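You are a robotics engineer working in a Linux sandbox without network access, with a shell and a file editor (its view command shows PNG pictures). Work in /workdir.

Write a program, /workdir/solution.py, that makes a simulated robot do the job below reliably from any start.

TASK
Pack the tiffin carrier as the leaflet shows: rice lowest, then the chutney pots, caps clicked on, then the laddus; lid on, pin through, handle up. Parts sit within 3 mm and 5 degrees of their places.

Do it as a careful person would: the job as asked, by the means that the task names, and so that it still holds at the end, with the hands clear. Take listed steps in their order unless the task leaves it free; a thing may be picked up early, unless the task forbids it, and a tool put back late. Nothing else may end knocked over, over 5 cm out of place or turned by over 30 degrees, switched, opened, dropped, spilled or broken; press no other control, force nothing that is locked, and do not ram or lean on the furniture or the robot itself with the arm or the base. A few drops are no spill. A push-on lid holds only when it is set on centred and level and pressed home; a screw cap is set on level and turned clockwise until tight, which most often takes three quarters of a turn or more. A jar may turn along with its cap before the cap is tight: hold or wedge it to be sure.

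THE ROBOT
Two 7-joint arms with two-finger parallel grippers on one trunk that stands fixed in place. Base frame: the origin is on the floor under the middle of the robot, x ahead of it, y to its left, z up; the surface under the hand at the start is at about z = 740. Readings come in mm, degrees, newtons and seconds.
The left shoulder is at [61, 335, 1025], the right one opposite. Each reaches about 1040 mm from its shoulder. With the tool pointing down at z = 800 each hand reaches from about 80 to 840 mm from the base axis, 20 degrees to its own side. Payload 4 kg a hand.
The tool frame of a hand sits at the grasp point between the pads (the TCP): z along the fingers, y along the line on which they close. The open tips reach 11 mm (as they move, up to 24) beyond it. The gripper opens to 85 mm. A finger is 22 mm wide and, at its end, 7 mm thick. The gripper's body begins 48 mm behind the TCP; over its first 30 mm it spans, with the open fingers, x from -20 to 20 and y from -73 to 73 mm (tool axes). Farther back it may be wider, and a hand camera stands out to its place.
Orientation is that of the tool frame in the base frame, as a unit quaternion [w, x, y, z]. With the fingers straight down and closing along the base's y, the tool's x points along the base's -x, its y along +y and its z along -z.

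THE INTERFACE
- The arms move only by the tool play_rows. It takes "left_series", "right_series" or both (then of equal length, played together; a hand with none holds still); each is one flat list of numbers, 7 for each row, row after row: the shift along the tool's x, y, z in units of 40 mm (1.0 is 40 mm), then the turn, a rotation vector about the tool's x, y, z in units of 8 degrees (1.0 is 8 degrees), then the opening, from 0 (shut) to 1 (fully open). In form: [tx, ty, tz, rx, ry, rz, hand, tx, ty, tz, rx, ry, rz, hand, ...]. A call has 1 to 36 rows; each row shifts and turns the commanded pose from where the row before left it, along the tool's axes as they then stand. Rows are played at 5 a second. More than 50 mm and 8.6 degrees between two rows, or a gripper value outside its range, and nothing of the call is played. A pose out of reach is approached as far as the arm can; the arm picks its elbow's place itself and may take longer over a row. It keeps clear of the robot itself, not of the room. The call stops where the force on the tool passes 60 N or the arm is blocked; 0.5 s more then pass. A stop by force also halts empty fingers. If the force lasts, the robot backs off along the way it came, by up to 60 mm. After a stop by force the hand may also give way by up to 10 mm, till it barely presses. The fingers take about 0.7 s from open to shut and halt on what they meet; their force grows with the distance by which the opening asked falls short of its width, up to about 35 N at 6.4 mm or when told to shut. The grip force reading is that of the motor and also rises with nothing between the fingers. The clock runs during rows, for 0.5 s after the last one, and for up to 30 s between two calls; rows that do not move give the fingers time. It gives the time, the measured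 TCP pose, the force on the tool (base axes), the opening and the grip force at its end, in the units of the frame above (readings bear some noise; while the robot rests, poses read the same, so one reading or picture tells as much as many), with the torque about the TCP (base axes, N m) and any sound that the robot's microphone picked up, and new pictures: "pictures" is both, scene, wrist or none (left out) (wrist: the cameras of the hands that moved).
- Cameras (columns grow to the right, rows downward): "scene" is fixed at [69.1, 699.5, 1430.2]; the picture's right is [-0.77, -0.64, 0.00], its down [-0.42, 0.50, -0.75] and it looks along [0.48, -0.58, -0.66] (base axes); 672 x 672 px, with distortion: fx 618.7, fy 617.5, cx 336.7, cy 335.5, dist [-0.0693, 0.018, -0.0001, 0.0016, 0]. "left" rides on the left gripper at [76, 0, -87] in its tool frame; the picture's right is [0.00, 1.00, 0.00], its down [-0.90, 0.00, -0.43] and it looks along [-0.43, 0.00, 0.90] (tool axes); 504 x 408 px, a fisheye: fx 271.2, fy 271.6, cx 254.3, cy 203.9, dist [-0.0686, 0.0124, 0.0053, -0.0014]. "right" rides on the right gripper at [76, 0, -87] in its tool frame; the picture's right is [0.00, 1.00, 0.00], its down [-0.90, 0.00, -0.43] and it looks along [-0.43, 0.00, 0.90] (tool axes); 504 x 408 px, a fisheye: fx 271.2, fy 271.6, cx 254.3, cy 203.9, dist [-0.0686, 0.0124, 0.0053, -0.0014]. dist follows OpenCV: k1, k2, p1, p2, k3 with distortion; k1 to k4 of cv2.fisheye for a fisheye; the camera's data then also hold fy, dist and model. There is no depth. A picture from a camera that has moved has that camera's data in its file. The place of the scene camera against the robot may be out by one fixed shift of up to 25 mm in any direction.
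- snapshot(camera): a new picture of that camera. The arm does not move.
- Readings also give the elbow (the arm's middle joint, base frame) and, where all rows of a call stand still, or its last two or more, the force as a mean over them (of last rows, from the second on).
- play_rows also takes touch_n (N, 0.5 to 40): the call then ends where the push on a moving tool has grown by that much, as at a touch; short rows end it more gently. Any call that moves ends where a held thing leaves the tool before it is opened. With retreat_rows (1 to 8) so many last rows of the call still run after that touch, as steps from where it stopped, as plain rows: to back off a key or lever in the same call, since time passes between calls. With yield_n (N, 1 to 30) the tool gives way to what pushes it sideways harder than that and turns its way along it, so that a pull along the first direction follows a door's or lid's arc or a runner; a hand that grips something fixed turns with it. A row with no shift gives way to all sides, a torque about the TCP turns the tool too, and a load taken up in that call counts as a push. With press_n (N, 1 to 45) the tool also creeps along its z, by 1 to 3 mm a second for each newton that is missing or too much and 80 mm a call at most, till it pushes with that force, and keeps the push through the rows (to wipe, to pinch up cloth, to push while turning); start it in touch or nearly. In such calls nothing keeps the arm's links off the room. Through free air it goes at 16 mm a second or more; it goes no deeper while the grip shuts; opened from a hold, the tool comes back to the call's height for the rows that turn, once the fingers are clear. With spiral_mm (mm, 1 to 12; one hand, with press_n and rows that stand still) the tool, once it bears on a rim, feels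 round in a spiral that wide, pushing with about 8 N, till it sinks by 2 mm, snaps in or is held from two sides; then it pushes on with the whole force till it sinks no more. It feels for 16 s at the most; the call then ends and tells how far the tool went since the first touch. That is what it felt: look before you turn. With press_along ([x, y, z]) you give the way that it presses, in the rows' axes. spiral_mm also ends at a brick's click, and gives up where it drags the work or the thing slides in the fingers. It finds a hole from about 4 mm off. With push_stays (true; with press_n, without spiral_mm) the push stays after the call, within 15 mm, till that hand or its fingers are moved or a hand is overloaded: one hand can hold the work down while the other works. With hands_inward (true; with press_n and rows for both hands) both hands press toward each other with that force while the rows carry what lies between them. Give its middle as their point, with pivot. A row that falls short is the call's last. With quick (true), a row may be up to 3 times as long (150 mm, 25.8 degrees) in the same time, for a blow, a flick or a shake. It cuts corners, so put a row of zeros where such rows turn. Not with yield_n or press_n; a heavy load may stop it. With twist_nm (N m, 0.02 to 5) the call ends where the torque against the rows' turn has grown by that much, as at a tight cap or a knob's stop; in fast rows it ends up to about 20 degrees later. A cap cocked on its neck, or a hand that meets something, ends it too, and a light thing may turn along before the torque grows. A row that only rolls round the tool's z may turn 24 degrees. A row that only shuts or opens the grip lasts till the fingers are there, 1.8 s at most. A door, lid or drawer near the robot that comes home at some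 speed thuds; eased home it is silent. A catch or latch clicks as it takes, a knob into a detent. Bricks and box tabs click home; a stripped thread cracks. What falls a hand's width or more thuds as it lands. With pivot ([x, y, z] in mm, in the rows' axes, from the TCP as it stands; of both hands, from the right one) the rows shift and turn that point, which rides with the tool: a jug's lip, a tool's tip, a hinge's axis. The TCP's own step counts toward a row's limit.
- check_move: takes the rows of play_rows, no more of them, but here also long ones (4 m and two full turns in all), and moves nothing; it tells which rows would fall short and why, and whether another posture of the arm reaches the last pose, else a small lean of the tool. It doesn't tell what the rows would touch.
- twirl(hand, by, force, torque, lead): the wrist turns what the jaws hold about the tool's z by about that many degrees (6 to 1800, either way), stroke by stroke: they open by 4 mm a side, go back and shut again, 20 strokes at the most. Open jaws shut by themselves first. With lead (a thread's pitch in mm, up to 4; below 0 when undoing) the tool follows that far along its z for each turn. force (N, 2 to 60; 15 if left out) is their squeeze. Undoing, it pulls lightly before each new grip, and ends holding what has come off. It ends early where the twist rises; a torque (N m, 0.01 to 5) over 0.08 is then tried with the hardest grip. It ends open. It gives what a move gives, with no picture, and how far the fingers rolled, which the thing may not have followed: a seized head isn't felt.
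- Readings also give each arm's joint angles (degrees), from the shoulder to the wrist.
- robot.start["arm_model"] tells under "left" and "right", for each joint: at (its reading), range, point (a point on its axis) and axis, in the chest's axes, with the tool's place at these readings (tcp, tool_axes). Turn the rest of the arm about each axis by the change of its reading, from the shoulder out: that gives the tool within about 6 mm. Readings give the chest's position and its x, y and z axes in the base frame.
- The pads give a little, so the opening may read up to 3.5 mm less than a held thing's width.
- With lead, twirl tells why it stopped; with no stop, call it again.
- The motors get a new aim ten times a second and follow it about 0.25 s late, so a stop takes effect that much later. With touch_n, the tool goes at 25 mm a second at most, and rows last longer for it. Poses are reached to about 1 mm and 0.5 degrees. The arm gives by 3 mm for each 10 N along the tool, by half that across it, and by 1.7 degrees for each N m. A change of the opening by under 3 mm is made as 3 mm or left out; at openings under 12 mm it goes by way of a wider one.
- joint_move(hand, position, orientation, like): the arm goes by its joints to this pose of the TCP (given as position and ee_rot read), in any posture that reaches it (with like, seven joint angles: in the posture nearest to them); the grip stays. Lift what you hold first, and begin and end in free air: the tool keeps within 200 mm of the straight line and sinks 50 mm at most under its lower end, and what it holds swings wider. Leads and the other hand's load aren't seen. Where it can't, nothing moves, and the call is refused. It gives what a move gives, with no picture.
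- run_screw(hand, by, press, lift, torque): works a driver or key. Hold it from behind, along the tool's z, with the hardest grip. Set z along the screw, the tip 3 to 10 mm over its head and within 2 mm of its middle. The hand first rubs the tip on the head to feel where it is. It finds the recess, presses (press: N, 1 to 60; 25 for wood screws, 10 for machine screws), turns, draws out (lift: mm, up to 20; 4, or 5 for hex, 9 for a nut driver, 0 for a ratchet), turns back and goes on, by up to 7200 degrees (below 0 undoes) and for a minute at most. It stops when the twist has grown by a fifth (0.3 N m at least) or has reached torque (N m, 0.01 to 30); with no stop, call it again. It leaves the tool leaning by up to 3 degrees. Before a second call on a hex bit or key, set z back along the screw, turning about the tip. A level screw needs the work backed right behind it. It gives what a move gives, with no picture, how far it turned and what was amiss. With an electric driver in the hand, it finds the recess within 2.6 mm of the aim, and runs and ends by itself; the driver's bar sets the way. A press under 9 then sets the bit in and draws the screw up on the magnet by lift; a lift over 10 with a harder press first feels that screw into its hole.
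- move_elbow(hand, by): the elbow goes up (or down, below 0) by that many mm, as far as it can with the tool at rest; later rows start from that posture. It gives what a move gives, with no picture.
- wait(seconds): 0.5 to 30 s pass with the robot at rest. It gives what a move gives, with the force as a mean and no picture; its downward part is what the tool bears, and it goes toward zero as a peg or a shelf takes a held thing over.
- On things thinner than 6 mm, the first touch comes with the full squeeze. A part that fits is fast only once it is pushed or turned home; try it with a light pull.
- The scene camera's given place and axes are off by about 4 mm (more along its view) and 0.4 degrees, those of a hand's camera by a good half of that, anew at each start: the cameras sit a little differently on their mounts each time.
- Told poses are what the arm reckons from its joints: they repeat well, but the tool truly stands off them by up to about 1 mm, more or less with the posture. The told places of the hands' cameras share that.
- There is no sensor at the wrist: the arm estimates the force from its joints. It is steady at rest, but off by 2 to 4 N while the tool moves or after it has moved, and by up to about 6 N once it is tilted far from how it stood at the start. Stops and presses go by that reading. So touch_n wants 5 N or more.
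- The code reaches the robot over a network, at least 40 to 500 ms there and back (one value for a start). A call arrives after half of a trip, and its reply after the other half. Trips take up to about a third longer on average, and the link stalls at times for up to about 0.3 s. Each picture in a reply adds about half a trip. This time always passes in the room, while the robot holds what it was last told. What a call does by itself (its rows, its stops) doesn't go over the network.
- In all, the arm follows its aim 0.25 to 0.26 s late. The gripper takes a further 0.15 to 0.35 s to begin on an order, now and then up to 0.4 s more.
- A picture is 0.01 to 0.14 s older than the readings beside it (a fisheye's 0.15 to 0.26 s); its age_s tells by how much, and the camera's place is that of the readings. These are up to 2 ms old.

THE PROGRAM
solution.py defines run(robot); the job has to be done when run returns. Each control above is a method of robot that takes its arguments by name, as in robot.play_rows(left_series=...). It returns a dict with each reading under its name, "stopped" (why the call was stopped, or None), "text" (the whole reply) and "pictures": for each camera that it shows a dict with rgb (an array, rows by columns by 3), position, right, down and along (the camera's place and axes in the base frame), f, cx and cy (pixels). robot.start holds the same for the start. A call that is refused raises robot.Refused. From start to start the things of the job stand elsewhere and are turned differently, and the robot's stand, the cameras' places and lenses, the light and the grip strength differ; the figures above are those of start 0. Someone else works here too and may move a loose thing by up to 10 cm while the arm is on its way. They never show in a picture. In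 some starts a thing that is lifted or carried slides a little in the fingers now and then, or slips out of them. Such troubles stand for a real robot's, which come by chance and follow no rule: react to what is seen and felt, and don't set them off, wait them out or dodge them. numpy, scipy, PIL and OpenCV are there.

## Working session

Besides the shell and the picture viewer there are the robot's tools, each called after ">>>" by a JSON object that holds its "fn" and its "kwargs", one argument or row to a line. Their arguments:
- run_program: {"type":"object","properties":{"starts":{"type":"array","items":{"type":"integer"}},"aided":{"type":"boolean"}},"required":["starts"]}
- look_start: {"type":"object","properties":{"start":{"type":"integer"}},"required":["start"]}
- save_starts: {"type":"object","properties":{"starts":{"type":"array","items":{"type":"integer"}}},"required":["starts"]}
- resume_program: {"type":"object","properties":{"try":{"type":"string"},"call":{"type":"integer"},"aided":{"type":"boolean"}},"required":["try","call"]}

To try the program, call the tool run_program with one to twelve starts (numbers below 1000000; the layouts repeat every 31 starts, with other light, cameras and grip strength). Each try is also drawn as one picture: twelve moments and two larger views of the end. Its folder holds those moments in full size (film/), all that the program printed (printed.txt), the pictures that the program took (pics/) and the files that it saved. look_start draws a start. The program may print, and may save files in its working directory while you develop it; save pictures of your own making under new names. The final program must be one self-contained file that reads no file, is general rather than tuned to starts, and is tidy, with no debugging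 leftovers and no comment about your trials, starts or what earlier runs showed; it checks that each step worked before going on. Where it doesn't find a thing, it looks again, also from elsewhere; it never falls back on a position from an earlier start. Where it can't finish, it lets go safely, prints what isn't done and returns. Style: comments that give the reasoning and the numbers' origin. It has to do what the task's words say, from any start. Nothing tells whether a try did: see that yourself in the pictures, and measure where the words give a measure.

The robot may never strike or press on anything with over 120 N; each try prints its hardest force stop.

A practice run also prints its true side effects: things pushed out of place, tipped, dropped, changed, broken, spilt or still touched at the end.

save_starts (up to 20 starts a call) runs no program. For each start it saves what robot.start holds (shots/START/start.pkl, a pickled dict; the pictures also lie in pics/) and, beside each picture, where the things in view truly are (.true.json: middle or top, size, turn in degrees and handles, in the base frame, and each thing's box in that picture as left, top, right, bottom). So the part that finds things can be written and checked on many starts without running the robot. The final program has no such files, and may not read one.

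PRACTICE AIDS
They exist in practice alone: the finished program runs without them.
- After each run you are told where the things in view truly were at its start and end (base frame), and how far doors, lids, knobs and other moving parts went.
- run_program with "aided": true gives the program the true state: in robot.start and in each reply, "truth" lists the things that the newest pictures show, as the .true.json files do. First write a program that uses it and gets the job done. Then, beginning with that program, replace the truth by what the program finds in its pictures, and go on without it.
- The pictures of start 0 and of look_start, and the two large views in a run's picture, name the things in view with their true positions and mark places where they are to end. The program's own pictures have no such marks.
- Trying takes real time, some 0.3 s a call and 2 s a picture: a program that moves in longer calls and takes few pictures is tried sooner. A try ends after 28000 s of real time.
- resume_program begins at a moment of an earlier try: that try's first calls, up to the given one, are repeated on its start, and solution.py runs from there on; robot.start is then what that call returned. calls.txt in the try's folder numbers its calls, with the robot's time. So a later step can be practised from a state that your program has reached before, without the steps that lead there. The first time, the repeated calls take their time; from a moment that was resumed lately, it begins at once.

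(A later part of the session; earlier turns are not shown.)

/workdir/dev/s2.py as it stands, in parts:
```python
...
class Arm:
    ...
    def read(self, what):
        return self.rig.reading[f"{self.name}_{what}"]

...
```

```bash
cd /workdir/dev; sed -n 1,310p s6.py
```

```text
# ---------------------------------------------------------------- carrying

# Where else the pin's tip may truly be, as mm (down, aside); a hole leaves it 2 mm of play. Its weight turns it down.
PIN_SEARCH = ((0, 0), (3, 0), (0, 2.5), (0, -2.5), (-3, 0), (6, 0), (3, 2.5), (3, -2.5), (9, 0))


class Carry:
    """One thing's way in one hand, from its stand to its place."""

    def __init__(self, scene, stand):
        self.scene, self.source = scene, stand
        self.arm, self.thing, self.hold = stand[:3]
        self.top = scene.top(self.thing)
        self.in_hand = None                # the thing's pose in tool axes, while it is held
        self.taken = self.first = None     # that pose as the fingers closed, and a picture of it
        self.aim = self.seen = None        # in frame axes: where it is to stand, and where it was last seen
        self.left_at = self.grasp = None   # the tool's pose as it let go there, and the same counted from `seen`

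    def way_up(self, tool, slant=False):
        return self.arm.ascent(tool, slant, self.top)

    def rise(self, slant=False):
        self.arm.play(self.way_up(self.arm.pose, slant)[1:], still=2)

    def lower(self, way):
        """Goes down a way up, feeling for anything that has come into it."""
        for stop in way[::-1]:
            if self.arm.feel(stop, 5):
                raise Trouble(f"something is in the way of the {self.thing.name}")

    def sight(self, by):
        view, thing = self.arm.look(), self.thing
        if thing.in_view(view) and not thing.refit([view], by):
            raise Trouble(f"the {thing.name} is no longer where it was")
        return view

    def take(self):
        """Someone may move the thing at any time, so it is looked at from the top, halfway and between the fingers."""
        arm, thing, slant = self.arm, self.thing, self.source.slant
        thing.pose = self.source.pose

        def way():
            return self.way_up(thing.pose @ self.hold.tool, slant)

        arm.travel(way()[-1], opening=self.hold.opening)
        self.scene.check_around(thing, self.sight(10))
        try:
            arm.play(way()[:3:-1], still=2)
            self.sight(4)
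            self.lower([way()[0], way()[2]] if slant else way()[:1])
            if not thing.still_there(arm.look()):
                raise Trouble(f"the {thing.name} is no longer where it was")
            self.close()
        finally:
            if self.in_hand is None and arm.opening != self.hold.opening:
                arm.grip(self.hold.opening)
            self.rise(slant)

    def squeeze(self):
        arm, hold = self.arm, self.hold
        if self.thing.shape == "laddu":
            # 2.5 mm short of its width gives about 6 N. With less than that, the fingers chatter.
            arm.grip(37.6)
            if arm.width < 39.9:
                asked = arm.width - 2.5
                arm.grip(44)  # the opening only follows changes of over 3 mm
                arm.grip(asked)
        else:
            # 4 mm short of a thing's width gives some 20 N, 7 mm the full 35 N.
            arm.grip(hold.width - (4 if self.thing.shape == "pot" else 7.5))
        if not self.grips() or arm.width > hold.width + 3:
            raise Trouble(f"the fingers missed the {self.thing.name}")

    def grips(self):
        """Whether something keeps the fingers from the opening asked.

        Free ones read up to 0.5 mm over it and, unless they are nearly shut, no force.
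        """
        arm = self.arm
        return arm.width > arm.opening + 1.3 or arm.opening > 20 and arm.read("finger_force") > 1.5

    def close(self):
        seen, planned = self.arm.pose.inverse() @ self.thing.pose, self.hold.tool.inverse()
        self.squeeze()
        self.first = self.arm.look()
        # The jaws centre a thing along their closing line, and a tier's wall across it too; the rest is as it was seen.
        self.in_hand = self.taken = planned.moved((seen.p - planned.p) * (self.thing.shape != "tier", 0, 1))
        self.arm.pivot = self.in_hand.out(PIN_TIP / 2 * X * (self.thing.shape == "pin"))

    def release(self):
        self.left_at, self.grasp = self.arm.pose, None
        self.arm.grip(self.hold.release)
        self.in_hand, self.arm.pivot = None, np.zeros(3)

    def seen_in_hand(self, view, near, by):
        """The load's pose in tool axes. Things slide straight up or down in the fingers."""
        outline, border = self.thing.outline, self.thing.kind.border
        if self.thing.shape == "pot":  # from so near, the chutney's own edge could pass for the rim
            outline, border = np.vstack([outline, ring(21, 20, 48)]), None
        return view.tool.inverse() @ fit_outline(outline, border, view.tool @ near, [view], shifts(by, Z))[0]

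    def look(self):
        """A picture past the load, whose pose in the fingers is checked first."""
        view, thing = self.arm.look(), self.thing
        if not self.grips():
            raise Slip(f"the {thing.name} has left the hand")
        if thing.is_round:
            # Only the change since the first picture counts, which leaves the camera's errors out.
            bias = self.seen_in_hand(self.first, self.taken, 4).inverse() @ self.taken
            seen = self.seen_in_hand(view, self.in_hand, 18) @ bias
            if difference(seen, self.in_hand) > 2.5:  # less is within the picture's error
                self.in_hand = seen
            foot = thing.underside()[:, :3] * 1.05
            view.hide(view.tool.out(self.in_hand.out(np.vstack([foot, foot + thing.kind.height * Z]))))
        thing.pose = view.tool @ self.in_hand
        return view

    def head_end(self, view):
        """The last row of the picture that shows the held pin's red head."""
        column, row = np.int32(view.project(view.tool.out(self.taken.p)))
        red = view.tones[:row + 35, column - 12:column + 13] @ (1, 0.5, 0) > 0.62  # between red and wood
        return np.flatnonzero(red.mean(1) > 0.25).max(initial=0)

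    def check_hold(self, view):
        """The fittings leave no room for a load that has slid far; it has to be taken anew."""
        if self.thing.shape == "pin":  # 9 rows are 4 mm of slide or 16 degrees of droop; highlights take up to 5
            slid = self.head_end(view) < self.head_end(self.first) - 8
        else:
            slid = difference(self.in_hand, self.taken) > 7
        if slid:
            raise Trouble(f"the {self.thing.name} has slid in the fingers")

    def set_down(self, goal, early):
        """Lowers the load until it bears. Returns whether that is no more than `early` mm above the goal."""
        arm = self.arm
        if self.thing.shape == "laddu":  # its light hold would slide before a touch is felt
            arm.feel(goal.moved(0.5 * Z), 3)
        elif not arm.feel(goal.moved(-20 * Z), 2):
            raise Trouble(f"the {self.thing.name} finds nothing to stand on")
        return arm.pose.p[2] - goal.p[2] < early

    def shift_to(self, goal):
        """Moves a load that stands in the frame by a few mm, just off its floor."""
        self.arm.move(self.arm.pose.moved(2 * Z), goal.moved(2 * Z), step=2, still=2)
        self.set_down(goal, 3)

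    def turn_upright(self, pose):
        """Between the strokes the fingers stay on either side of the thing, so that it can't roll off."""
        arm = self.arm
        arm.pivot = (tip_reach(self.hold.width) - PAD) * Z
        arm.grip(self.hold.opening)  # the least brush topples a cap that stands on its rim
        for stroke in strokes(self.thing, self.hold):
            start, end = (pose @ tool for tool in stroke)
            arm.move(arm.pose.moved(3 * Z), start.moved(3 * Z), start, step=6, still=2)
            try:
                self.squeeze()
                arm.move(start.moved(18 * Z), end.moved(18 * Z), end.moved(8 * Z), step=6, still=2)
                self.set_down(end, 0)
            finally:
                arm.grip(self.hold.opening)
        arm.pivot = np.zeros(3)

    def leave(self, stand, upright=False):
        """Puts the load down on the table."""
        arm = self.arm

        def way():
            return self.way_up(stand.pose @ self.in_hand.inverse(), stand.slant)

        arm.travel(way()[-1], top=self.top)
        self.look()
        try:
            self.lower(way()[3:-1:3])
            self.look()
            if not self.set_down(way()[0], 22):
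                raise Trouble(f"something is in the way of the {self.thing.name}")
            self.release()
            self.thing.pose = stand.pose
            if upright:
                self.turn_upright(stand.pose)
        finally:
            self.rise(stand.slant)

    def sight_frame(self, R):
        """Looks at the frame from above. Any load but the pin hides too much of it to tell its turn anew."""
        arm, frame = self.arm, self.scene.frame
        arm.travel(arm.viewpoint(frame.pose.p, frame.pose.R @ R, self.top), top=self.top)
        view = self.look()
        if not (frame.fit([view], shifts(10, X, Y)) if self.thing.is_round else frame.refit([view], 14)):
            raise Trouble("the frame is no longer where it was")
        self.check_hold(view)
        return view

    def pack(self, fitting, pot=None):
        """Lowers the load to its place in the frame, a cap onto its pot."""
        arm, frame = self.arm, self.scene.frame
        place = Pose(at_height(pot.seen if pot else self.aim, self.aim[2]), fitting.place.R)

        def goal():
            return frame.pose @ place.moved(miss) @ self.in_hand.inverse()

        # A load that lands on a rim, 5 mm (a cap 7 mm) too high, is tried again a little to each side.
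        for miss in (0 * X, *polar(1.5, heading(place.p) + np.array([180, 60, 300]))):
            view = self.sight_frame(place.R @ self.in_hand.R.T)
            seen = pot and frame.holds(pot.thing, place.p - CAP_SEAT * Z, view)
            if seen is not None:
                place = Pose(at_height(seen, place.p[2]), place.R)
            arm.move(goal().moved(fitting.entry), step=30, still=2)
            try:
                self.lower([goal().moved(25 * Z)])
                self.check_hold(self.look())
                self.lower([goal().moved(10 * Z)])
                if self.set_down(goal(), 5 if pot else 3.2):
                    if pot:  # the press drags the pot aside by some 3 mm
                        self.press()
                        self.shift_to(frame.pose @ Pose(self.aim, place.R) @ self.in_hand.inverse())
                    return self.release()
            finally:
                self.rise()
        raise Trouble(f"the {self.thing.name} does not come to rest at its height")

    def inspect(self, frame, view):
        """Finds the packed thing in a view from above. Returns whether it is there."""
        seen = frame.holds(self.thing, self.aim if self.seen is None else at_height(self.seen, self.aim[2]), view)
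        if seen is not None:
            self.seen = seen
            self.grasp = self.grasp or (frame.pose.inverse() @ self.left_at).moved(-seen)
        return seen is not None

    def nudge(self, frame):
        """Takes the packed thing again as it was left, and moves it to its aim."""
        arm = self.arm
        start = (frame.pose @ self.grasp.moved(self.seen)).lifted_to(TABLE + self.aim[2] + self.hold.tool.p[2])
        arm.travel(arm.drawn_in(start.lifted_to(CRUISE)), opening=self.hold.release)
        arm.move(start.moved(max(TABLE + FRAME_TOP + 40 - start.p[2], 20) * Z))
        try:
            self.lower([start])
            self.squeeze()
            off = arm.pose.R @ (start.into(arm.pose.p) * (1, 0, 1))  # along the closing line, the jaws take that out
            self.shift_to(start.moved(flat(off + frame.pose.R @ (self.aim - self.seen))))
        finally:
            self.release()
            self.rise()

    def press(self):
        """Presses the cap until it clicks."""
        arm = self.arm
        # The arm gives twice as much along the tool as across it: this way of creeping pushes straight down.
        along, resting = unit((-Z @ arm.pose.R) * (0.5, 0.5, 1)), arm.read("force")[2]
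        for force in (12, 22, 30, 38, 45):
            arm.play([], still=8, press_n=force, press_along=[float(v) for v in along])
            clicked = "snap" in arm.rig.reading["text"]
            if clicked:
                break
        for _ in range(4):  # the arm's springing, 0.3 mm for each newton, is taken back the way it came
            push = arm.read("force")[2] - resting
            if push > 3:
                arm.move(arm.pose.moved(-(0.3 * push + 0.8) * arm.pose.R @ along), step=4, still=2)
        if not clicked:
            raise Trouble("the cap does not click")

    def thread(self, fitting):
        """Pushes the pin through both uprights."""
        arm, frame, place = self.arm, self.scene.frame, fitting.place

        def goal(tip, z=HOLE_Z):
            return frame.pose @ Pose((tip + PIN_TIP, 0, z), place.R) @ self.in_hand.inverse()

        def strain():
            view = self.look()
            self.check_hold(view)
            return np.array([arm.read("force") @ frame.pose.R[:, 0], frame.tipping(view)])

        def goes_to(tip, free):
            """A pin that misses a hole tips or shoves the carrier, with some 5 N and by a degree for each 3 mm."""
            now = arm.pose.out(self.in_hand.out(PIN_TIP * X))
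            arm.move(arm.pose.moved(frame.pose.out((tip, 0, HOLE_Z)) - now), step=3, still=3)
            return np.all(strain() - free < (3, 2.3))

        def passes(hole):
            arm.move(goal(hole + 7), step=6, still=3)
            free = strain()
            return goes_to(hole - 12, free) and goes_to(hole - 22, free)

        for down, aside in PIN_SEARCH:
            self.in_hand = self.taken
            self.sight_frame(place.R @ self.in_hand.R.T)
            # A pin that has drooped in the fingers is turned back by bearing its end on the upright's top.
            arm.travel(*self.way_up(goal(UPRIGHT_X - 30, FRAME_TOP + 1))[::-1], top=self.top)
            arm.move(*(goal(UPRIGHT_X + tip, FRAME_TOP + 10) for tip in (-30, 14)), goal(UPRIGHT_X + 14), step=10)
            self.in_hand = self.taken @ Pose(0 * X, turn((0, down, aside), np.degrees(1 / PIN_TIP)))
            try:
                if passes(UPRIGHT_X) and passes(-UPRIGHT_X):
                    arm.move(goal(place.p[0] - PIN_TIP), step=4, still=2)
                    self.release()
                    return arm.move(arm.pose.moved(-50 * arm.pose.R[:, 2]), step=15)
            finally:
                if self.in_hand is not None:
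                    arm.move(goal(UPRIGHT_X + 14), step=8)
        raise Trouble("the pin does not find its holes")


# --------------------------------------------------------------------- job

# Bearing, distance, roll and lean of the views over the table; the rolled ones help to calibrate.
SURVEY = ((22, 380, 0, -20), (22, 600, 0, -20), (-18, 600, 0, -20), (-18, 380, 0, -20), (0, 500, 100, 0), (0, 500, -100, 0))
```

```bash
cd /workdir/dev; sed -n 311,620p s6.py
```

```text
class Job:
    def __init__(self, robot):
        self.rig = Rig(robot)
        self.arms = list(self.rig.arms)
        self.scene = self.carry = self.active = None
        self.done, self.setbacks, self.finished = 0, 0, False
        self.layer = {}            # the carries of the things that lie uppermost in the frame, by slot
        self.upright = []          # places at which things are known to stand upright
        self.offset = np.zeros(3)  # how far the top tier stands off the frame's middle

    def use(self, arm):
        """Only one arm is over the table at a time; with None, neither is."""
        if self.active not in (None, arm):
            self.active.park()
        self.active = arm
        return arm

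    def sweep(self, arm, stations, skew):
        views = []
        for bearing, far, roll, lean in stations:
            pose = arm.station((bearing + skew) * arm.side, far + 2 * skew, arm.cruise + 20, roll * arm.side, lean)
            self.use(arm).travel(arm.drawn_in(pose), opening=FULL_OPENING)
            views.append(arm.look())
        return views

    def survey(self):
        """Finds what is left to pack. After each setback it looks from other places."""
        wanted = Counter(["frame"] + [step.name for step in STEPS[self.done:]])
        stacked, skew = sum(KINDS[step.name].radius > 50 for step in STEPS[:self.done]), (0, 9, -9)[self.setbacks % 3]
        first = self.scene is None
        self.use(None)
        views = {arm: self.sweep(arm, SURVEY, skew) for arm in self.arms[::-1]}
        table = TableMap(sum(views.values(), []))
        for arm in self.arms:
            outer = [(62, far, 0, -20) for far in (600, 380)
                     if table.on_table[table.cells(arm.station(62 * arm.side, far, 0).p)]]
            views[arm] += self.sweep(arm, outer, skew)
        if first:  # an arm that sees too little of the table to calibrate on has no work there either
            errors = {arm: calibrate(views[arm]) for arm in self.arms}
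            views = {arm: views[arm] for arm in self.arms if errors[arm] is not None}
        table = TableMap(sum(views.values(), []))
        things = find_things(table, wanted, stacked, FOLDED if first else self.scene.frame.raised)
        if not things or things[0].name != "frame":
            raise Trouble("the frame is not to be seen")
        self.arms = [arm for arm in self.arms if arm in views]
        self.scene = scene = Scene(table, things, self.arms, self.setbacks)
        if self.missing():
            scene.mark_odd_spots()
        table.forget_pictures()
        if first:
            self.upright = [thing.pose.p for thing in things]
            for arm in self.arms:
                # Views from close over free table tell the camera's shift from its turn.
                spots = islice(scene.free_poses(Thing("tier", standing(Z)), arm), 1)
                error = calibrate(views[arm] + [view for spot in spots for view in self.close_views(arm, spot.p)])
                arm.mount_error = errors[arm] if error is None else error
        self.use(None)

    def missing(self):
        return Counter(step.name for step in STEPS[self.done:]) - Counter(thing.name for thing in self.scene.loose)

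    def look_closely(self, names, p):
        """Which of the small things lies near a place, and how; None if none does."""
        arm = min(self.arms, key=lambda a: apart(a.shoulder, p))
        views = self.close_views(arm, p) or [self.use(arm).travel(arm.viewpoint(p, arm.pose.R)) or arm.look()]
        return next(filter(None, (examine(name, p, views) for name in names)), None)

    def take_stock(self):
        """Looks at the small things that have shifted, and at odd spots for those that are missing."""
        scene = self.scene
        for n, thing in enumerate(scene.loose):
            if thing.shape in Fallen.LYING and all(apart(thing.pose.p, p) > 4 for p in self.upright):
                scene.loose[n] = thing = self.look_closely([thing.name], thing.pose.p) or thing
                self.upright += [thing.pose.p] * (not thing.tilt)
        for p in scene.odd:
            names = [name for name in self.missing() if name.split()[-1] in Fallen.LYING]
            thing = names and self.look_closely(names, p)
            if thing:
                scene.loose.append(thing)
                scene.odd = [other for other in scene.odd if apart(other, thing.pose.p) > 30]

    def stand_up_fallen(self):
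        """Turns a fallen thing upright. Returns whether there was one."""
        for thing in self.scene.loose:
            way = thing.tilt and self.scene.way_upright(thing)
            if way:
                self.take(way[0]).leave(way[1], upright=True)
                return True
        return False

    def close_views(self, arm, point):
        """Views of a point of the table from 200 mm off, from as many as three sides."""
        views, obstacles = [], self.scene.obstacles()
        for lean, yaw in product((0, 20, -40, -20), range(0, 360, 20)):
            R = pointing_down(yaw, lean)
            way = arm.ascent(Pose(at_height(point, TABLE) - 110 * R[:, 2], R))
            if len(views) < 3 and all(apart(way[0].out(arm.mount), view.camera.p) > 110 for view in views) \
                    and arm.ease(way[0]) > 1 and all(clearance(arm.balls(p, FULL_OPENING), obstacles) > 15 for p in way):
                self.use(arm).travel(*way[::-1], opening=FULL_OPENING)
                views.append(arm.look())
        return views

    def overview(self, arm, attempt=0):
        """A picture from above the frame, with an upright on either side and the fingers out of the way."""
        frame = self.scene.frame
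        poses = [arm.viewpoint(frame.pose.p, pointing_down(frame.pose.yaw + yaw, lean))
                 for lean in (-20, -10, 0, 10) for yaw in (270, 90, 240, 300, 60, 120)]
        misses = [apart(pose.out(arm.mount), frame.pose.p) + 999 * (arm.ease(pose) < -1) for pose in poses]
        self.use(arm).travel(poses[np.argsort(np.maximum(misses, 30), kind="stable")[attempt]], opening=FULL_OPENING)
        view = arm.look()
        if self.done == len(STEPS):
            frame.find_handle(view)
        if not frame.refit([view], 6):
            raise Trouble("the frame is no longer where it was")
        return view

    def take(self, stand):
        self.use(stand.arm)
        self.carry = Carry(self.scene, stand)
        self.upright = [p for p in self.upright if apart(p, stand.pose.p) > 15]
        self.carry.take()
        return self.carry

    def set_aside(self, thing, kept=(), then=None):
        way = self.scene.way_aside(thing, kept, then)
        if way:
            self.take(way[0]).leave(way[1])
        return bool(way)

    def make_room(self, thing):
        """Sets the nearest neighbour aside that stands within a hand's width of the thing."""
        around = np.array([(*thing.pose.p, thing.kind.radius + 90)])
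        gaps = {t: clearance(around, [t.posts()]) for t in self.scene.loose if t is not thing}
        return any(self.set_aside(t, kept=[around]) for t in sorted(gaps, key=gaps.get) if gaps[t] < 0)

    def lay_pin_flat(self, pin):
        arm = self.use(min(self.arms, key=lambda a: apart(a.shoulder, pin.pose.p)))
        R = pointing_down(heading(arm.shoulder - pin.pose.p), -20)
        # Its height shows only in views from both sides.
        pin.locate([arm.travel(arm.viewpoint(pin.pose.out((80, side, 0)), R)) or arm.look() for side in (-110, 110, 0)])
        if not (self.set_aside(pin, then=len(STEPS) - 1) or self.set_aside(pin)):
            raise Trouble("the pin can't be reached")

    def prepare(self):
        """Lays the pin flat, and puts the empty frame where the hands can work in it."""
        scene = self.scene
        if self.done == 0 and (not scene.suits(scene.frame.pose, 1.5) or scene.shuts_in(scene.frame.pose, scene.loose)):
            scene.goal = scene.frame_goal()
        for pin in [t for t in scene.loose if t.shape == "pin" and not t.is_flat]:
            self.lay_pin_flat(pin)
        while scene.goal:
            for thing in scene.in_the_way(scene.goal.p):
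                if not self.set_aside(thing):
                    raise Trouble(f"the {thing.name} is in the way")
            take, leave = scene.frame_way(scene.goal)
            self.take(take).leave(leave)
            self.overview(take.arm)
            if abs(wrap(leave.pose.yaw - scene.goal.yaw)) < 1:
                scene.goal = None

    def plan(self):
        """A stand and a fitting for the step. A thing out of reach or hemmed in is first put elsewhere."""
        scene = self.scene
        for _ in range(4):
            things = [t for t in scene.loose if t.name == STEPS[self.done].name and not t.tilt]
            if not things:
                raise Trouble(f"no upright {STEPS[self.done].name} is to be seen")
            things.sort(key=lambda t: apart(t.pose.p, scene.frame.pose.p), reverse=True)
            way = scene.direct_way(self.done, [(t, t.pose) for t in things])
            if way:
                return way
            if not (any(self.set_aside(t, then=self.done) for t in things) or self.make_room(things[0])):
                break
        raise Trouble(f"the {STEPS[self.done].name} can't be brought to its place")

    def step(self):
        stand, fitting = self.plan()
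        thing, frame, place = stand.thing, self.scene.frame, STEPS[self.done].place
        if thing.shape == "pin":
            self.overview(stand.arm)
        carry, slot = self.take(stand), round(heading(place))
        # The aim lies halfway between the leaflet's place in the frame and that in the tier below.
        carry.aim = place + self.offset / 2 * (thing.shape != "pin")
        if thing.shape == "pin":
            carry.thread(fitting)
        else:
            carry.pack(fitting, self.layer[slot] if thing.shape == "cap" else None)
        frame.stack(frame.stacked + (thing.kind.radius > 50))
        for attempt in range(3):
            view = self.overview(carry.arm, attempt)
            if carry.inspect(frame, view):
                break
        else:
            raise Trouble(f"the {thing.name} is not at its place")
        self.done += 1
        self.scene.loose.remove(thing)
        self.scene.fresh, self.setbacks, self.scene.setbacks = False, 0, 0
        # A tier or the lid hides all that came before, and the hand can't get at it under what comes after.
        self.layer = {s: c for s, c in self.layer.items() if max(c.thing.kind.radius, thing.kind.radius) < 50}
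        self.layer[slot] = carry
        self.true_up(view)

    def true_up(self, view):
        """Nudges the uppermost things to their places; a hand that packs one may also have brushed the next."""
        frame = self.scene.frame

        def excess(carry):
            # A pot shifts again under its cap. Of the 3 mm allowed, over half is left for the picture's error.
            return apart(carry.seen, carry.aim) - {"pot": 2.5, "tier": 1, "lid": 1}.get(carry.thing.shape, 1.2)

        for nudges_left in range(4, -1, -1):
            worst = max((c for c in self.layer.values() if c.inspect(frame, view)), key=excess, default=None)
            if worst and worst.thing.kind.radius > 50:
                self.offset = flat(worst.seen)
            if not (worst and excess(worst) > 0 and nudges_left):
                return
            self.use(worst.arm)
            worst.nudge(frame)
            view = self.overview(worst.arm)

    def raise_handle(self):
        """Swings the handle up to its stop by its grip, until a picture shows it there."""
        frame = self.scene.frame
        arm, R = next(handle_ways(self.arms, frame.pose), (None, None))
        if arm is None:
            raise Trouble("the handle can't be reached")
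        for each in self.arms:
            each.cruise = TABLE + HINGE_Z + HANDLE_REACH + 45
        for _ in range(4):
            self.overview(arm)
            if frame.raised > RAISED - 3:
                self.finished = True
                return self.use(None)
            arc = [handle_grasp(frame.pose, R, raised) for raised in np.arange(frame.raised, RAISED + 2.5, 2.5)]
            arm.travel(*arm.ascent(arc[0])[:2:-1], opening=30)
            try:
                if not arm.feel(arc[0], 5):
                    arm.grip(11.5)  # lightly, so that the grip can roll between the pads
                    arm.play(arc, still=2)
            except Slip as slip:
                print(slip)
            finally:
                arm.grip(30)
                arm.move(arm.pose.moved(-20 * arm.pose.R[:, 2]), step=10)
        raise Trouble("the handle does not stay up")

    def put_down(self):
        """Frees the hand, on free table if there is any."""
        carry, scene = self.carry, self.scene
        if carry is None or carry.in_hand is None:
            return
        kept = [np.array([(*scene.frame.pose.p, 250)])]  # the frame may have been moved by 100 mm
        for _ in range(4):
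            if not carry.grips():
                break
            stand = carry.thing is not scene.frame and scene.free_stand(carry.arm, carry.thing, carry.hold, carry.arm, kept)
            try:
                return carry.leave(stand or carry.source)
            except Trouble as trouble:
                print(trouble)
                kept.append(np.array([(*(stand or carry.source).pose.p, 80)]))
        else:
            carry.arm.feel(carry.arm.pose.lifted_to(TABLE), 5)
        carry.release()

    def run(self):
        for arm in self.arms:
            arm.park()
        while not self.finished and self.setbacks < 10:
            try:
                self.put_down()
                self.survey()
                self.take_stock()
                if self.stand_up_fallen():
                    self.setbacks += 1
                    continue
                if self.missing() and self.setbacks < 2:  # later on, it may come to light as others are packed
                    raise Trouble("not found: " + ", ".join(self.missing()))
                self.prepare()
                while self.done < len(STEPS):
                    self.step()
                self.raise_handle()
            except Trouble as trouble:
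                print(trouble)
                self.setbacks += 1
        self.put_down()
        self.use(None)


def run(robot):
    job = Job(robot)
    try:
        job.run()
    except Trouble as trouble:
        print(trouble)
    if not job.finished:
        print("Not done:", ", ".join([step.name for step in STEPS[job.done:]] + ["handle"]))
```

```bash
cd /workdir/dev; cat dbg.py; cat tl12.py; bash mk2.sh s1.py s2.py s3.py s4.py s5.py s6.py dbg.py; python -c "import ast;ast.parse(open('/workdir/solution.py').read())"; df -h /workdir | tail -1; du -sh /workdir/runs
```

```text
# ======================= DEV ONLY
import pickle,time,traceback
np.set_printoptions(precision=1,suppress=True,linewidth=200)
_N=[0]; _J=[None]; _T0=time.time()
def _w(*a):
    with open('dev.txt','a') as f: print(f"#{_N[0]}",*a,file=f)
_call=Rig.call
def _logged(self,control,**a):
    r=_call(self,control,**a); _N[0]+=1
    with open('log.txt','a') as f:
        h=[k[:-7] for k in a if k.endswith('series')]+[a.get('hand',a.get('camera'))]
        o='left' if h[0]=='right' else 'right'
        f.write(f"#{_N[0]} {control} { {k:(v if not k.endswith('series') else len(v)//7) for k,v in a.items()} }\n"+' | '.join(l for l in r['text'].split('\n') if not l.startswith((o,'chest')) and 'elbow:' not in l and 'joints allow' not in l)+'\n')
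    if control!='snapshot':
        x=[l for l in r['text'].split('\n') if not l.startswith(('left_','right_','clock','chest')) and 'as was asked' not in l and 'joints allow' not in l and not(control=='move_elbow' and 'out of reach' in l)]
        if x: _w('TEXT',x)
    return r
Rig.call=_logged
_look=Arm.look
def _l(self):
    v=_look(self); v.tag=_N[0]; v.truth=self.rig.reading.get('truth')
    p=dict(self.rig.reading['pictures'][self.name]); j=_J[0]; c=j and j.carry
    ctx=dict(done=j.done,frame=j.scene and (j.scene.frame.pose.p,j.scene.frame.pose.R,j.scene.frame.stacked),thing=c and c.thing.name,pose=c and (c.thing.pose.p,c.thing.pose.R),
             in_hand=c and c.in_hand and (c.in_hand.p,c.in_hand.R),who=[f.name for f in traceback.extract_stack()[-5:-1]]) if j else {}
    pickle.dump(dict(pic=p,p=v.tool.p,R=v.tool.R,w=v.width,err=self.mount_error,mount=self.mount,hand=self.name,truth=v.truth,ctx=ctx),open(f'v{_N[0]:03d}.pkl','wb'))
    return v
Arm.look=_l
_NAME={'frame':'tiffin frame','tier':'tiffin tier','lid':'tiffin lid','cap':'blue pot cap','pin':'locking pin','red pot':'chutney pot','green pot':'chutney pot','white pot':'chutney pot'}
def _mid(th): return th.pose.out((91.5,0,0)) if th.name=='pin' else th.pose.out(Z*{'frame':103.5,'laddu':19,'cap':5.5}.get(th.shape,th.kind.height/2))
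def _err(th,T):
    c=_mid(th); t=min((t for t in T or [] if t['name']==_NAME.get(th.name,th.name)),key=lambda t:np.linalg.norm(t['centre']-c),default=None)
    if t is None: return '-'
    s=f"e{c-t['centre']}"
    if th.name=='frame': s+=f"/{wrap(th.pose.yaw-t['yaw']):.1f}d"
    if th.name=='pin': s+=f"/{wrap(th.pose.yaw+180-t['yaw']):.1f}d"
    elif t.get('tilt'): s+=f" tilt{t['tilt']}"
    return s
_fit=Thing.fit
def _f(self,views,fr):
    p=self.pose; ok=_fit(self,views,fr)
    if len(views)==1 and not any(f.name=='check_around' for f in traceback.extract_stack()) or (len(views)==1 and not ok):
        _w(f"  fit {self.name} h{views[0].tool.p[2]-TABLE:.0f} s{self.strength:.2f} d{self.pose.p-p.p}",_err(self,getattr(views[0],'truth',None)),'' if ok else 'FAIL')
    return ok
Thing.fit=_f
def _wrap(cls,name,after=None):
    g=getattr(cls,name)
    def h(self,*a,**k):
        rig=_J[0].rig
        if not after: _w(name,getattr(getattr(self,'thing',None),'name',''),f"t={rig.reading['clock']:.0f}")
        r=g(self,*a,**k)
        if after: _w('  '+name,after(self,a,r))
        return r
    setattr(cls,name,h)
for _n in('leave','pack','thread','nudge'): _wrap(Carry,_n)
for _n in('survey','raise_handle','put_down'): _wrap(Job,_n)
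_tk=Carry.take
def _t(self):
    R=(self.source.pose@self.hold.tool).R
    _w('take',self.thing.name,self.arm.name,self.source.pose.p[:2],f"lean{angle_between(R[:,2],-Z):.0f}",'slant'*self.source.slant,f"t={self.arm.rig.reading['clock']:.0f} real={time.time()-_T0:.0f}"); _tk(self)
Carry.take=_t
_wrap(Carry,'close',lambda s,a,r:f"w{s.arm.width} f{s.arm.read('finger_force')} off{s.in_hand.p-s.hold.tool.inverse().p}")
_wrap(Carry,'set_down',lambda s,a,r:f"{s.arm.pose.p-a[0].p} {'' if r else 'EARLY'}")
_wrap(Frame,'tipping',lambda s,a,r:f"{r:.1f} F{_J[0].active.read('force')@s.pose.R} pin {_pinrel(a[0].truth,s)}")
_wrap(Frame,'find_handle',lambda s,a,r:f"{s.raised}")
def _pinrel(T,fr):
    p=[t for t in T or [] if t['name']=='locking pin']; F=[t for t in T or [] if t['name']=='tiffin frame']
    if not p: return ''
    if F: P=standing(at_height(F[0]['centre'],TABLE),F[0]['yaw'])
    else: P=fr.pose
    return f"{P.into(p[0]['centre'])} yaw{wrap(p[0]['yaw']-P.yaw):.1f} tilt{p[0].get('tilt')} ftilt{F and F[0].get('tilt')}"
_wrap(Carry,'look',lambda s,a,r:f"load {_err(s.thing,r.truth)} w{s.arm.width} slid{difference(s.in_hand,s.taken):.1f}"+(f" head{s.head_end(r)-s.head_end(s.first)}" if s.thing.shape=='pin' else ''))
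def _packed(s,a,r):
    T=s.arm.rig.reading.get('truth') or []; F=[t for t in T if t['name']=='tiffin frame']; j=_J[0]
    if not hasattr(s,'num'): s.num=j.done
    st=STEPS[s.num]
    if not r: return f'{st.name} NOT SEEN'
    _R[s.num]=f"{st.name[:3]}~{apart(s.seen,st.place):.1f}"
    if not F: return f"seen{(s.seen-st.place)[:2]} {st.name}"
    F=standing(at_height(F[0]['centre'],TABLE),F[0]['yaw'])
    t=min((t for t in T if t['name']==_NAME.get(st.name,st.name)),key=lambda t:np.linalg.norm(t['centre']-F.out(st.place+Z*15)),default=None)
    if t is None: return 'none'
    e=F.into(t['centre'])-st.place*(st.name!='pin'); _R[s.num]=f"{st.name[:3]}{np.hypot(*e[:2]):.1f}"+(f"t{t['tilt']}" if t.get('tilt') and st.name!='pin' else '')
    return f"{s.num} seen{(s.seen-st.place)[:2]} TRUE {st.name} off{e[:2]} foot{t['foot_top_z'][0]-TABLE-st.place[2]:.1f} tilt{t.get('tilt')}"
_R={}
_wrap(Carry,'inspect',_packed)
_wrap(Job,'overview',lambda s,a,r:f"cam{s.scene.frame.pose.into(r.camera.p)} yaw{wrap(yaw_and_tilt(r.tool.R)[0]-s.scene.frame.pose.yaw):.0f} lean{angle_between(r.tool.R[:,2],-Z):.0f}")
_ji=Job.__init__
def _i(self,robot): _J[0]=self; _ji(self,robot)
Job.__init__=_i
_ti=Trouble.__init__
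def _tt(self,*a): _w('TROUBLE',[f.name for f in traceback.extract_stack()[-6:-2]],_J[0].active and f'h{_J[0].active.pose.p[2]-TABLE:.0f}',*a); Exception.__init__(self,*a)
Trouble.__init__=_tt
_run=run
def run(robot):
    try: _run(robot)
    finally: print(' '.join(_R.values()),f"real {time.time()-_T0:.0f}s")
from ld3 import *
CASES=[('032_start12',170),('032_start12',191),('032_start12',234),('032_start12',258),('032_start12',281),('032_start14',155),('032_start14',180),('032_start14',206),('032_start14',232),('032_start14',253),
('032_start16',390),('032_start16',416),('032_start16',438),('032_start19',323),('032_start19',350),('032_start19',376),('032_start20',212),('032_start20',236),('032_start21',141),('032_start21',166)]
def case(run,n):
    ns=[k for k in nums(run) if k<=n][-4:]; vs=[V(run,k) for k in ns]; p,R,st=vs[-1].ctx['frame']
    return vs,Frame('frame',Pose(p,R),st)
def topview(v,fr,z,half=80,s=.55):
    g=level_grid((-half,-half),(half,half),s,z); im=v.sample(v.rgb[...,::-1].copy(),fr.pose.out(g)); return np.ascontiguousarray(im.transpose(1,0,2)[::-1])
if __name__=='__main__':
    ims=[]
    for run,n in CASES:
        vs,fr=case(run,n); im=np.uint8(np.clip(topview(vs[0],fr,85)*1.3,0,255)); cv2.putText(im,f'{run[9:]}:{n}',(3,14),0,.5,(0,255,255)); ims.append(im)
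    cv2.imwrite('/workdir/v/a.png',np.vstack([np.hstack(ims[i:i+5]) for i in range(0,20,5)]))
/dev/vda        252G  7.7G   74G  10% /
5.9G	/workdir/runs
```

>>> {"fn": "run_program", "kwargs": {
  "starts": [0,1,2,3,5,7],
  "aided": true
}}

```text
start 0: the program ran to its end; ended at 2201 s after 845 calls; force stops 0; side effects: none; picture: runs/033_start0/film.png
truly, at the start (base frame, mm): tiffin frame middle [541.0, 25.0, 843.0], turned -68.0 degrees; rice tier middle [484.0, 221.0, 767.0], turned -100.0 degrees; tiffin tier middle [650.0, 235.0, 767.0], turned -90.0 degrees; tiffin tier middle [650.0, 405.0, 767.0], turned -90.0 degrees; chutney pot middle [433.0, -400.0, 755.0], turned -136.0 degrees; chutney pot middle [593.0, -144.0, 755.0], turned 180.0 degrees; chutney pot middle [602.0, -240.0, 755.0], turned -132.0 degrees; laddu middle [423.0, -117.0, 759.0], turned -32.0 degrees; laddu middle [511.0, -195.0, 759.0], turned 76.0 degrees; laddu middle [575.0, -357.0, 759.0], turned 78.0 degrees; laddu middle [503.0, -298.0, 759.0], turned 54.0 degrees; tiffin lid middle [469.0, 425.0, 755.0], turned -46.0 degrees; locking pin middle [832.0, -250.0, 746.0], turned 166.0 degrees; blue pot cap middle [694.0, -82.0, 745.0], turned 152.0 degrees; blue pot cap middle [378.0, 46.0, 745.0], turned 14.0 degrees; blue pot cap middle [426.0, -266.0, 745.0], turned 156.0 degrees
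truly, at the end (base frame, mm): tiffin frame middle [541.0, 25.0, 843.0], turned -68.0 degrees; rice tier middle [541.0, 24.0, 770.0], turned 149.0 degrees; tiffin tier middle [541.0, 24.0, 820.0], turned -68.0 degrees; tiffin tier middle [650.0, 405.0, 767.0], turned -90.0 degrees; chutney pot middle [575.0, 39.0, 814.0], turned 149.0 degrees; chutney pot middle [515.0, 49.0, 814.0], turned -159.0 degrees; chutney pot middle [537.0, -10.0, 814.0], turned 21.0 degrees; laddu middle [423.0, -117.0, 759.0], turned -32.0 degrees; laddu middle [511.0, -195.0, 759.0], turned 76.0 degrees; laddu middle [575.0, -357.0, 759.0], turned 78.0 degrees; laddu middle [503.0, -298.0, 759.0], turned 54.0 degrees; tiffin lid middle [469.0, 425.0, 755.0], turned -46.0 degrees; locking pin middle [832.0, -250.0, 746.0], turned 166.0 degrees; blue pot cap middle [553.0, -444.0, 745.0], turned 69.0 degrees; blue pot cap middle [378.0, 46.0, 745.0], turned 14.0 degrees; blue pot cap middle [575.0, 39.0, 827.0], turned -39.0 degrees
the right arm was stopped in row 7 (right hand): the held thing left the tool
the right arm was stopped in row 6 (right hand): the held thing left the tool
the right arm was stopped in row 9 (right hand): the held thing left the tool
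the right arm was stopped in row 6 (right hand): the held thing left the tool
the fingers missed the cap
the right arm was stopped in row 4 (right hand): the held thing left the tool
the right arm was stopped in row 14 (right hand): the held thing left the tool
the fingers missed the cap
the fingers missed the cap
the fingers missed the cap
the right arm was stopped in row 5 (right hand): the held thing left the tool
Not done: cap, cap, tier, laddu, laddu, laddu, laddu, lid, pin, handle
ric1.4 tie2.0t3 gre2.2 red3.2 whi1.6 cap0.4 real 1711s

start 1: the program ran to its end; ended at 1759 s after 727 calls; force stops 0; side effects: none; picture: runs/033_start1/film.png
truly, at the start (base frame, mm): tiffin frame middle [573.0, -39.0, 843.0], turned -93.0 degrees; rice tier middle [515.0, 140.0, 767.0], turned 180.0 degrees; tiffin tier middle [769.0, 151.0, 767.0], turned -77.0 degrees; tiffin tier middle [704.0, 408.0, 767.0], turned -95.0 degrees; chutney pot middle [447.0, -38.0, 755.0], turned -170.0 degrees; chutney pot middle [567.0, -329.0, 755.0], turned 81.0 degrees; chutney pot middle [524.0, -451.0, 755.0], turned 95.0 degrees; laddu middle [725.0, -98.0, 759.0], turned 90.0 degrees; laddu middle [670.0, -533.0, 759.0], turned -157.0 degrees; laddu middle [523.0, -168.0, 759.0], turned -15.0 degrees; laddu middle [740.0, -433.0, 759.0], turned -172.0 degrees; tiffin lid middle [502.0, 398.0, 755.0], turned -149.0 degrees; locking pin middle [747.0, -317.0, 746.0], turned 42.0 degrees; blue pot cap middle [608.0, -172.0, 745.0], turned -42.0 degrees; blue pot cap middle [510.0, -249.0, 745.0], turned -107.0 degrees; blue pot cap middle [427.0, -416.0, 745.0], turned 75.0 degrees
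truly, at the end (base frame, mm): tiffin frame middle [600.0, -9.0, 843.0], turned -83.0 degrees; rice tier middle [601.0, -10.0, 770.0], turned 119.0 degrees; tiffin tier middle [601.0, -10.0, 870.0], turned -41.0 degrees; tiffin tier middle [601.0, -10.0, 820.0], turned -11.0 degrees; tiffin lid middle [600.0, -9.0, 908.0], turned -90.0 degrees; locking pin middle [600.0, -8.0, 927.0], turned -82.0 degrees
truly, parts that move: tiffin handle turns from -100 (shut) to 0 (open) degrees: -100 at the start, -100 to -0.4 on the way, -0.6 at the end
the cap is no longer where it was
the cap has slid in the fingers
the lid has slid in the fingers
ric1.0 tie2.0 gre1.9 red1.0 whi1.4 cap1.6 cap1.2 cap1.4 tie2.0 lad1.5 lad1.6 lad0.8 lad0.8 lid1.4 pin1.0 real 1477s

start 2: the program ran to its end; ended at 5902 s after 2039 calls; force stops 0; side effects: none; picture: runs/033_start2/film.png
truly, at the start (base frame, mm): tiffin frame middle [600.0, -42.0, 843.0], turned -93.0 degrees; rice tier middle [452.0, 154.0, 767.0], turned 19.0 degrees; tiffin tier middle [636.0, 127.0, 767.0], turned -94.0 degrees; tiffin tier middle [641.0, 325.0, 767.0], turned -85.0 degrees; chutney pot middle [446.0, -320.0, 755.0], turned 159.0 degrees; chutney pot middle [464.0, -100.0, 755.0], turned -61.0 degrees; chutney pot middle [765.0, -339.0, 755.0], turned -122.0 degrees; laddu middle [511.0, -242.0, 759.0], turned 55.0 degrees; laddu middle [723.0, -107.0, 759.0], turned 5.0 degrees; laddu middle [550.0, -442.0, 759.0], turned 45.0 degrees; laddu middle [493.0, -508.0, 759.0], turned -96.0 degrees; tiffin lid middle [457.0, 351.0, 755.0], turned -72.0 degrees; locking pin middle [794.0, -95.0, 746.0], turned 82.0 degrees; blue pot cap middle [846.0, -43.0, 745.0], turned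 117.0 degrees; blue pot cap middle [609.0, -267.0, 745.0], turned 4.0 degrees; blue pot cap middle [446.0, -432.0, 745.0], turned 179.0 degrees
truly, at the end (base frame, mm): tiffin frame middle [599.0, -43.0, 843.0], turned -82.0 degrees; rice tier middle [599.0, -42.0, 771.0], turned -138.0 degrees; tiffin tier middle [600.0, -43.0, 821.0], turned -93.0 degrees; tiffin tier middle [599.0, -43.0, 870.0], turned 61.0 degrees; laddu middle [623.0, -11.0, 868.0], turned -5.0 degrees; laddu middle [567.0, -19.0, 868.0], turned 121.0 degrees; laddu middle [522.0, -385.0, 758.0], turned 23.0 degrees; laddu middle [631.0, -68.0, 868.0], turned 147.0 degrees; tiffin lid middle [457.0, 351.0, 755.0], turned -72.0 degrees; locking pin middle [794.0, -95.0, 746.0], turned 82.0 degrees
truly, parts that move: tiffin handle turns from -100 (shut) to 0 (open) degrees: -100 at the start, -100 to -100 on the way, -100 at the end
the cap has slid in the fingers
the cap has slid in the fingers
the cap does not come to rest at its height
the right arm was stopped in row 9 (right hand): the held thing left the tool
not found: laddu
the laddu can't be brought to its place
not found: laddu
the laddu can't be brought to its place
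the right arm was stopped in row 9 (right hand): the held thing left the tool
the right arm was stopped in row 12 (right hand): the held thing left the tool
no upright laddu is to be seen
no upright laddu is to be seen
the right arm was stopped in row 7 (right hand): the held thing left the tool
no upright laddu is to be seen
not found: laddu
no upright laddu is to be seen
no upright laddu is to be seen
no upright laddu is to be seen
no upright laddu is to be seen
no upright laddu is to be seen
no upright laddu is to be seen
no upright laddu is to be seen
no upright laddu is to be seen
Not done: laddu, lid, pin, handle
ric1.0 tie0.0 gre0.2 red0.5 whi0.4 cap1.3 cap0.6 cap0.4 tie0.0 lad0.9 lad0.1 lad0.1 real 4077s

start 3: the program ran to its end; ended at 1213 s after 529 calls; force stops 0; side effects: none; picture: runs/033_start3/film.png
truly, at the start (base frame, mm): tiffin frame middle [649.0, -23.0, 843.0], turned 157.0 degrees; rice tier middle [509.0, 176.0, 767.0], turned -89.0 degrees; tiffin tier middle [672.0, 165.0, 767.0], turned -89.0 degrees; tiffin tier middle [688.0, 336.0, 767.0], turned -100.0 degrees; chutney pot middle [480.0, 40.0, 755.0], turned -127.0 degrees; chutney pot middle [478.0, -95.0, 755.0], turned -27.0 degrees; chutney pot middle [481.0, -177.0, 755.0], turned 93.0 degrees; laddu middle [718.0, -511.0, 759.0], turned 173.0 degrees; laddu middle [632.0, -164.0, 759.0], turned 66.0 degrees; laddu middle [803.0, -239.0, 759.0], turned 86.0 degrees; laddu middle [463.0, -424.0, 759.0], turned -38.0 degrees; tiffin lid middle [500.0, 419.0, 755.0], turned -106.0 degrees; locking pin middle [551.0, -411.0, 746.0], turned -107.0 degrees; blue pot cap middle [816.0, -313.0, 745.0], turned -123.0 degrees; blue pot cap middle [526.0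, -294.0, 745.0], turned -148.0 degrees; blue pot cap middle [607.0, -393.0, 745.0], turned -113.0 degrees
truly, at the end (base frame, mm): tiffin frame middle [612.0, -27.0, 843.0], turned -83.0 degrees; rice tier middle [613.0, -27.0, 770.0], turned -161.0 degrees; tiffin tier middle [612.0, -27.0, 870.0], turned 20.0 degrees; tiffin tier middle [612.0, -27.0, 820.0], turned 8.0 degrees; tiffin lid middle [612.0, -27.0, 908.0], turned -46.0 degrees; locking pin middle [611.0, -28.0, 927.0], turned -83.0 degrees
ric0.0 tie0.0 gre0.9 red1.9 whi0.5 cap1.8 cap0.2 cap0.7 tie1.0 lad1.5 lad0.8 lad1.6 lad1.7 lid1.4 pin1.4 real 1138s

start 5: the program ran to its end; ended at 1720 s after 735 calls; force stops 0; side effects: none; picture: runs/033_start5/film.png
truly, at the start (base frame, mm): tiffin frame middle [558.0, -32.0, 843.0], turned -97.0 degrees; rice tier middle [479.0, 235.0, 767.0], turned -107.0 degrees; tiffin tier middle [678.0, 148.0, 767.0], turned -93.0 degrees; tiffin tier middle [686.0, 381.0, 767.0], turned -90.0 degrees; chutney pot middle [826.0, 11.0, 755.0], turned -94.0 degrees; chutney pot middle [546.0, -164.0, 755.0], turned 35.0 degrees; chutney pot middle [425.0, -449.0, 755.0], turned -8.0 degrees; laddu middle [429.0, 46.0, 759.0], turned 118.0 degrees; laddu middle [679.0, 22.0, 759.0], turned 175.0 degrees; laddu middle [428.0, -135.0, 759.0], turned 137.0 degrees; laddu middle [628.0, -415.0, 759.0], turned 25.0 degrees; tiffin lid middle [519.0, 471.0, 755.0], turned 2.0 degrees; locking pin middle [730.0, -303.0, 746.0], turned -87.0 degrees; blue pot cap middle [531.0, -491.0, 745.0], turned -115.0 degrees; blue pot cap middle [440.0, -281.0, 745.0], turned -85.0 degrees; blue pot cap middle [537.0, -332.0, 745.0], turned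 103.0 degrees
truly, at the end (base frame, mm): tiffin frame middle [542.0, -24.0, 843.0], turned -77.0 degrees; rice tier middle [543.0, -24.0, 770.0], turned 179.0 degrees; tiffin tier middle [543.0, -24.0, 820.0], turned -70.0 degrees; tiffin tier middle [542.0, -24.0, 870.0], turned 53.0 degrees; tiffin lid middle [542.0, -23.0, 908.0], turned 69.0 degrees; locking pin middle [541.0, -24.0, 927.0], turned -76.0 degrees
truly, parts that move: tiffin handle turns from -100 (shut) to 0 (open) degrees: -100 at the start, -100 to 1.1 on the way, 1.1 at the end
the cap has slid in the fingers
the tier does not come to rest at its height
ric0.0 tie1.4 gre0.5 red0.3 whi1.9 cap1.5 cap1.1 cap1.3 tie0.0 lad2.2 lad0.2 lad1.5 lad1.2 lid1.0 pin1.0 real 1478s

start 7: the program ran to its end; ended at 2160 s after 780 calls; force stops 0; side effects: none; picture: runs/033_start7/film.png
truly, at the start (base frame, mm): tiffin frame middle [543.0, 18.0, 843.0], turned -89.0 degrees; rice tier middle [468.0, 183.0, 767.0], turned -88.0 degrees; tiffin tier middle [702.0, 150.0, 767.0], turned -88.0 degrees; tiffin tier middle [674.0, 396.0, 767.0], turned -117.0 degrees; chutney pot middle [469.0, -461.0, 755.0], turned 99.0 degrees; chutney pot middle [712.0, -65.0, 755.0], turned 111.0 degrees; chutney pot middle [536.0, -264.0, 755.0], turned -176.0 degrees; laddu middle [807.0, -84.0, 759.0], turned 152.0 degrees; laddu middle [394.0, -403.0, 759.0], turned 115.0 degrees; laddu middle [413.0, 21.0, 759.0], turned 99.0 degrees; laddu middle [799.0, -226.0, 759.0], turned 55.0 degrees; tiffin lid middle [482.0, 369.0, 755.0], turned -86.0 degrees; locking pin middle [573.0, -391.0, 746.0], turned 173.0 degrees; blue pot cap middle [521.0, -162.0, 745.0], turned -93.0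 degrees; blue pot cap middle [445.0, -317.0, 745.0], turned 109.0 degrees; blue pot cap middle [590.0, -542.0, 745.0], turned 80.0 degrees
truly, at the end (base frame, mm): tiffin frame middle [565.0, -10.0, 843.0], turned -79.0 degrees; rice tier middle [566.0, -10.0, 770.0], turned -156.0 degrees; tiffin tier middle [565.0, -10.0, 870.0], turned 0.0 degrees; tiffin tier middle [566.0, -11.0, 820.0], turned -2.0 degrees; tiffin lid middle [565.0, -11.0, 908.0], turned -21.0 degrees; locking pin middle [565.0, -9.0, 927.0], turned -79.0 degrees
the cap has slid in the fingers
the right arm was stopped in row 8 (right hand): the held thing left the tool
the right arm was stopped in row 7 (right hand): the held thing left the tool
ric0.0 tie0.0 gre0.2 red0.5 whi1.0 cap1.0 cap1.0 cap0.5 tie1.4 lad0.4 lad0.7 lad0.4 lad0.4 lid0.0 pin0.0 real 1735s
```

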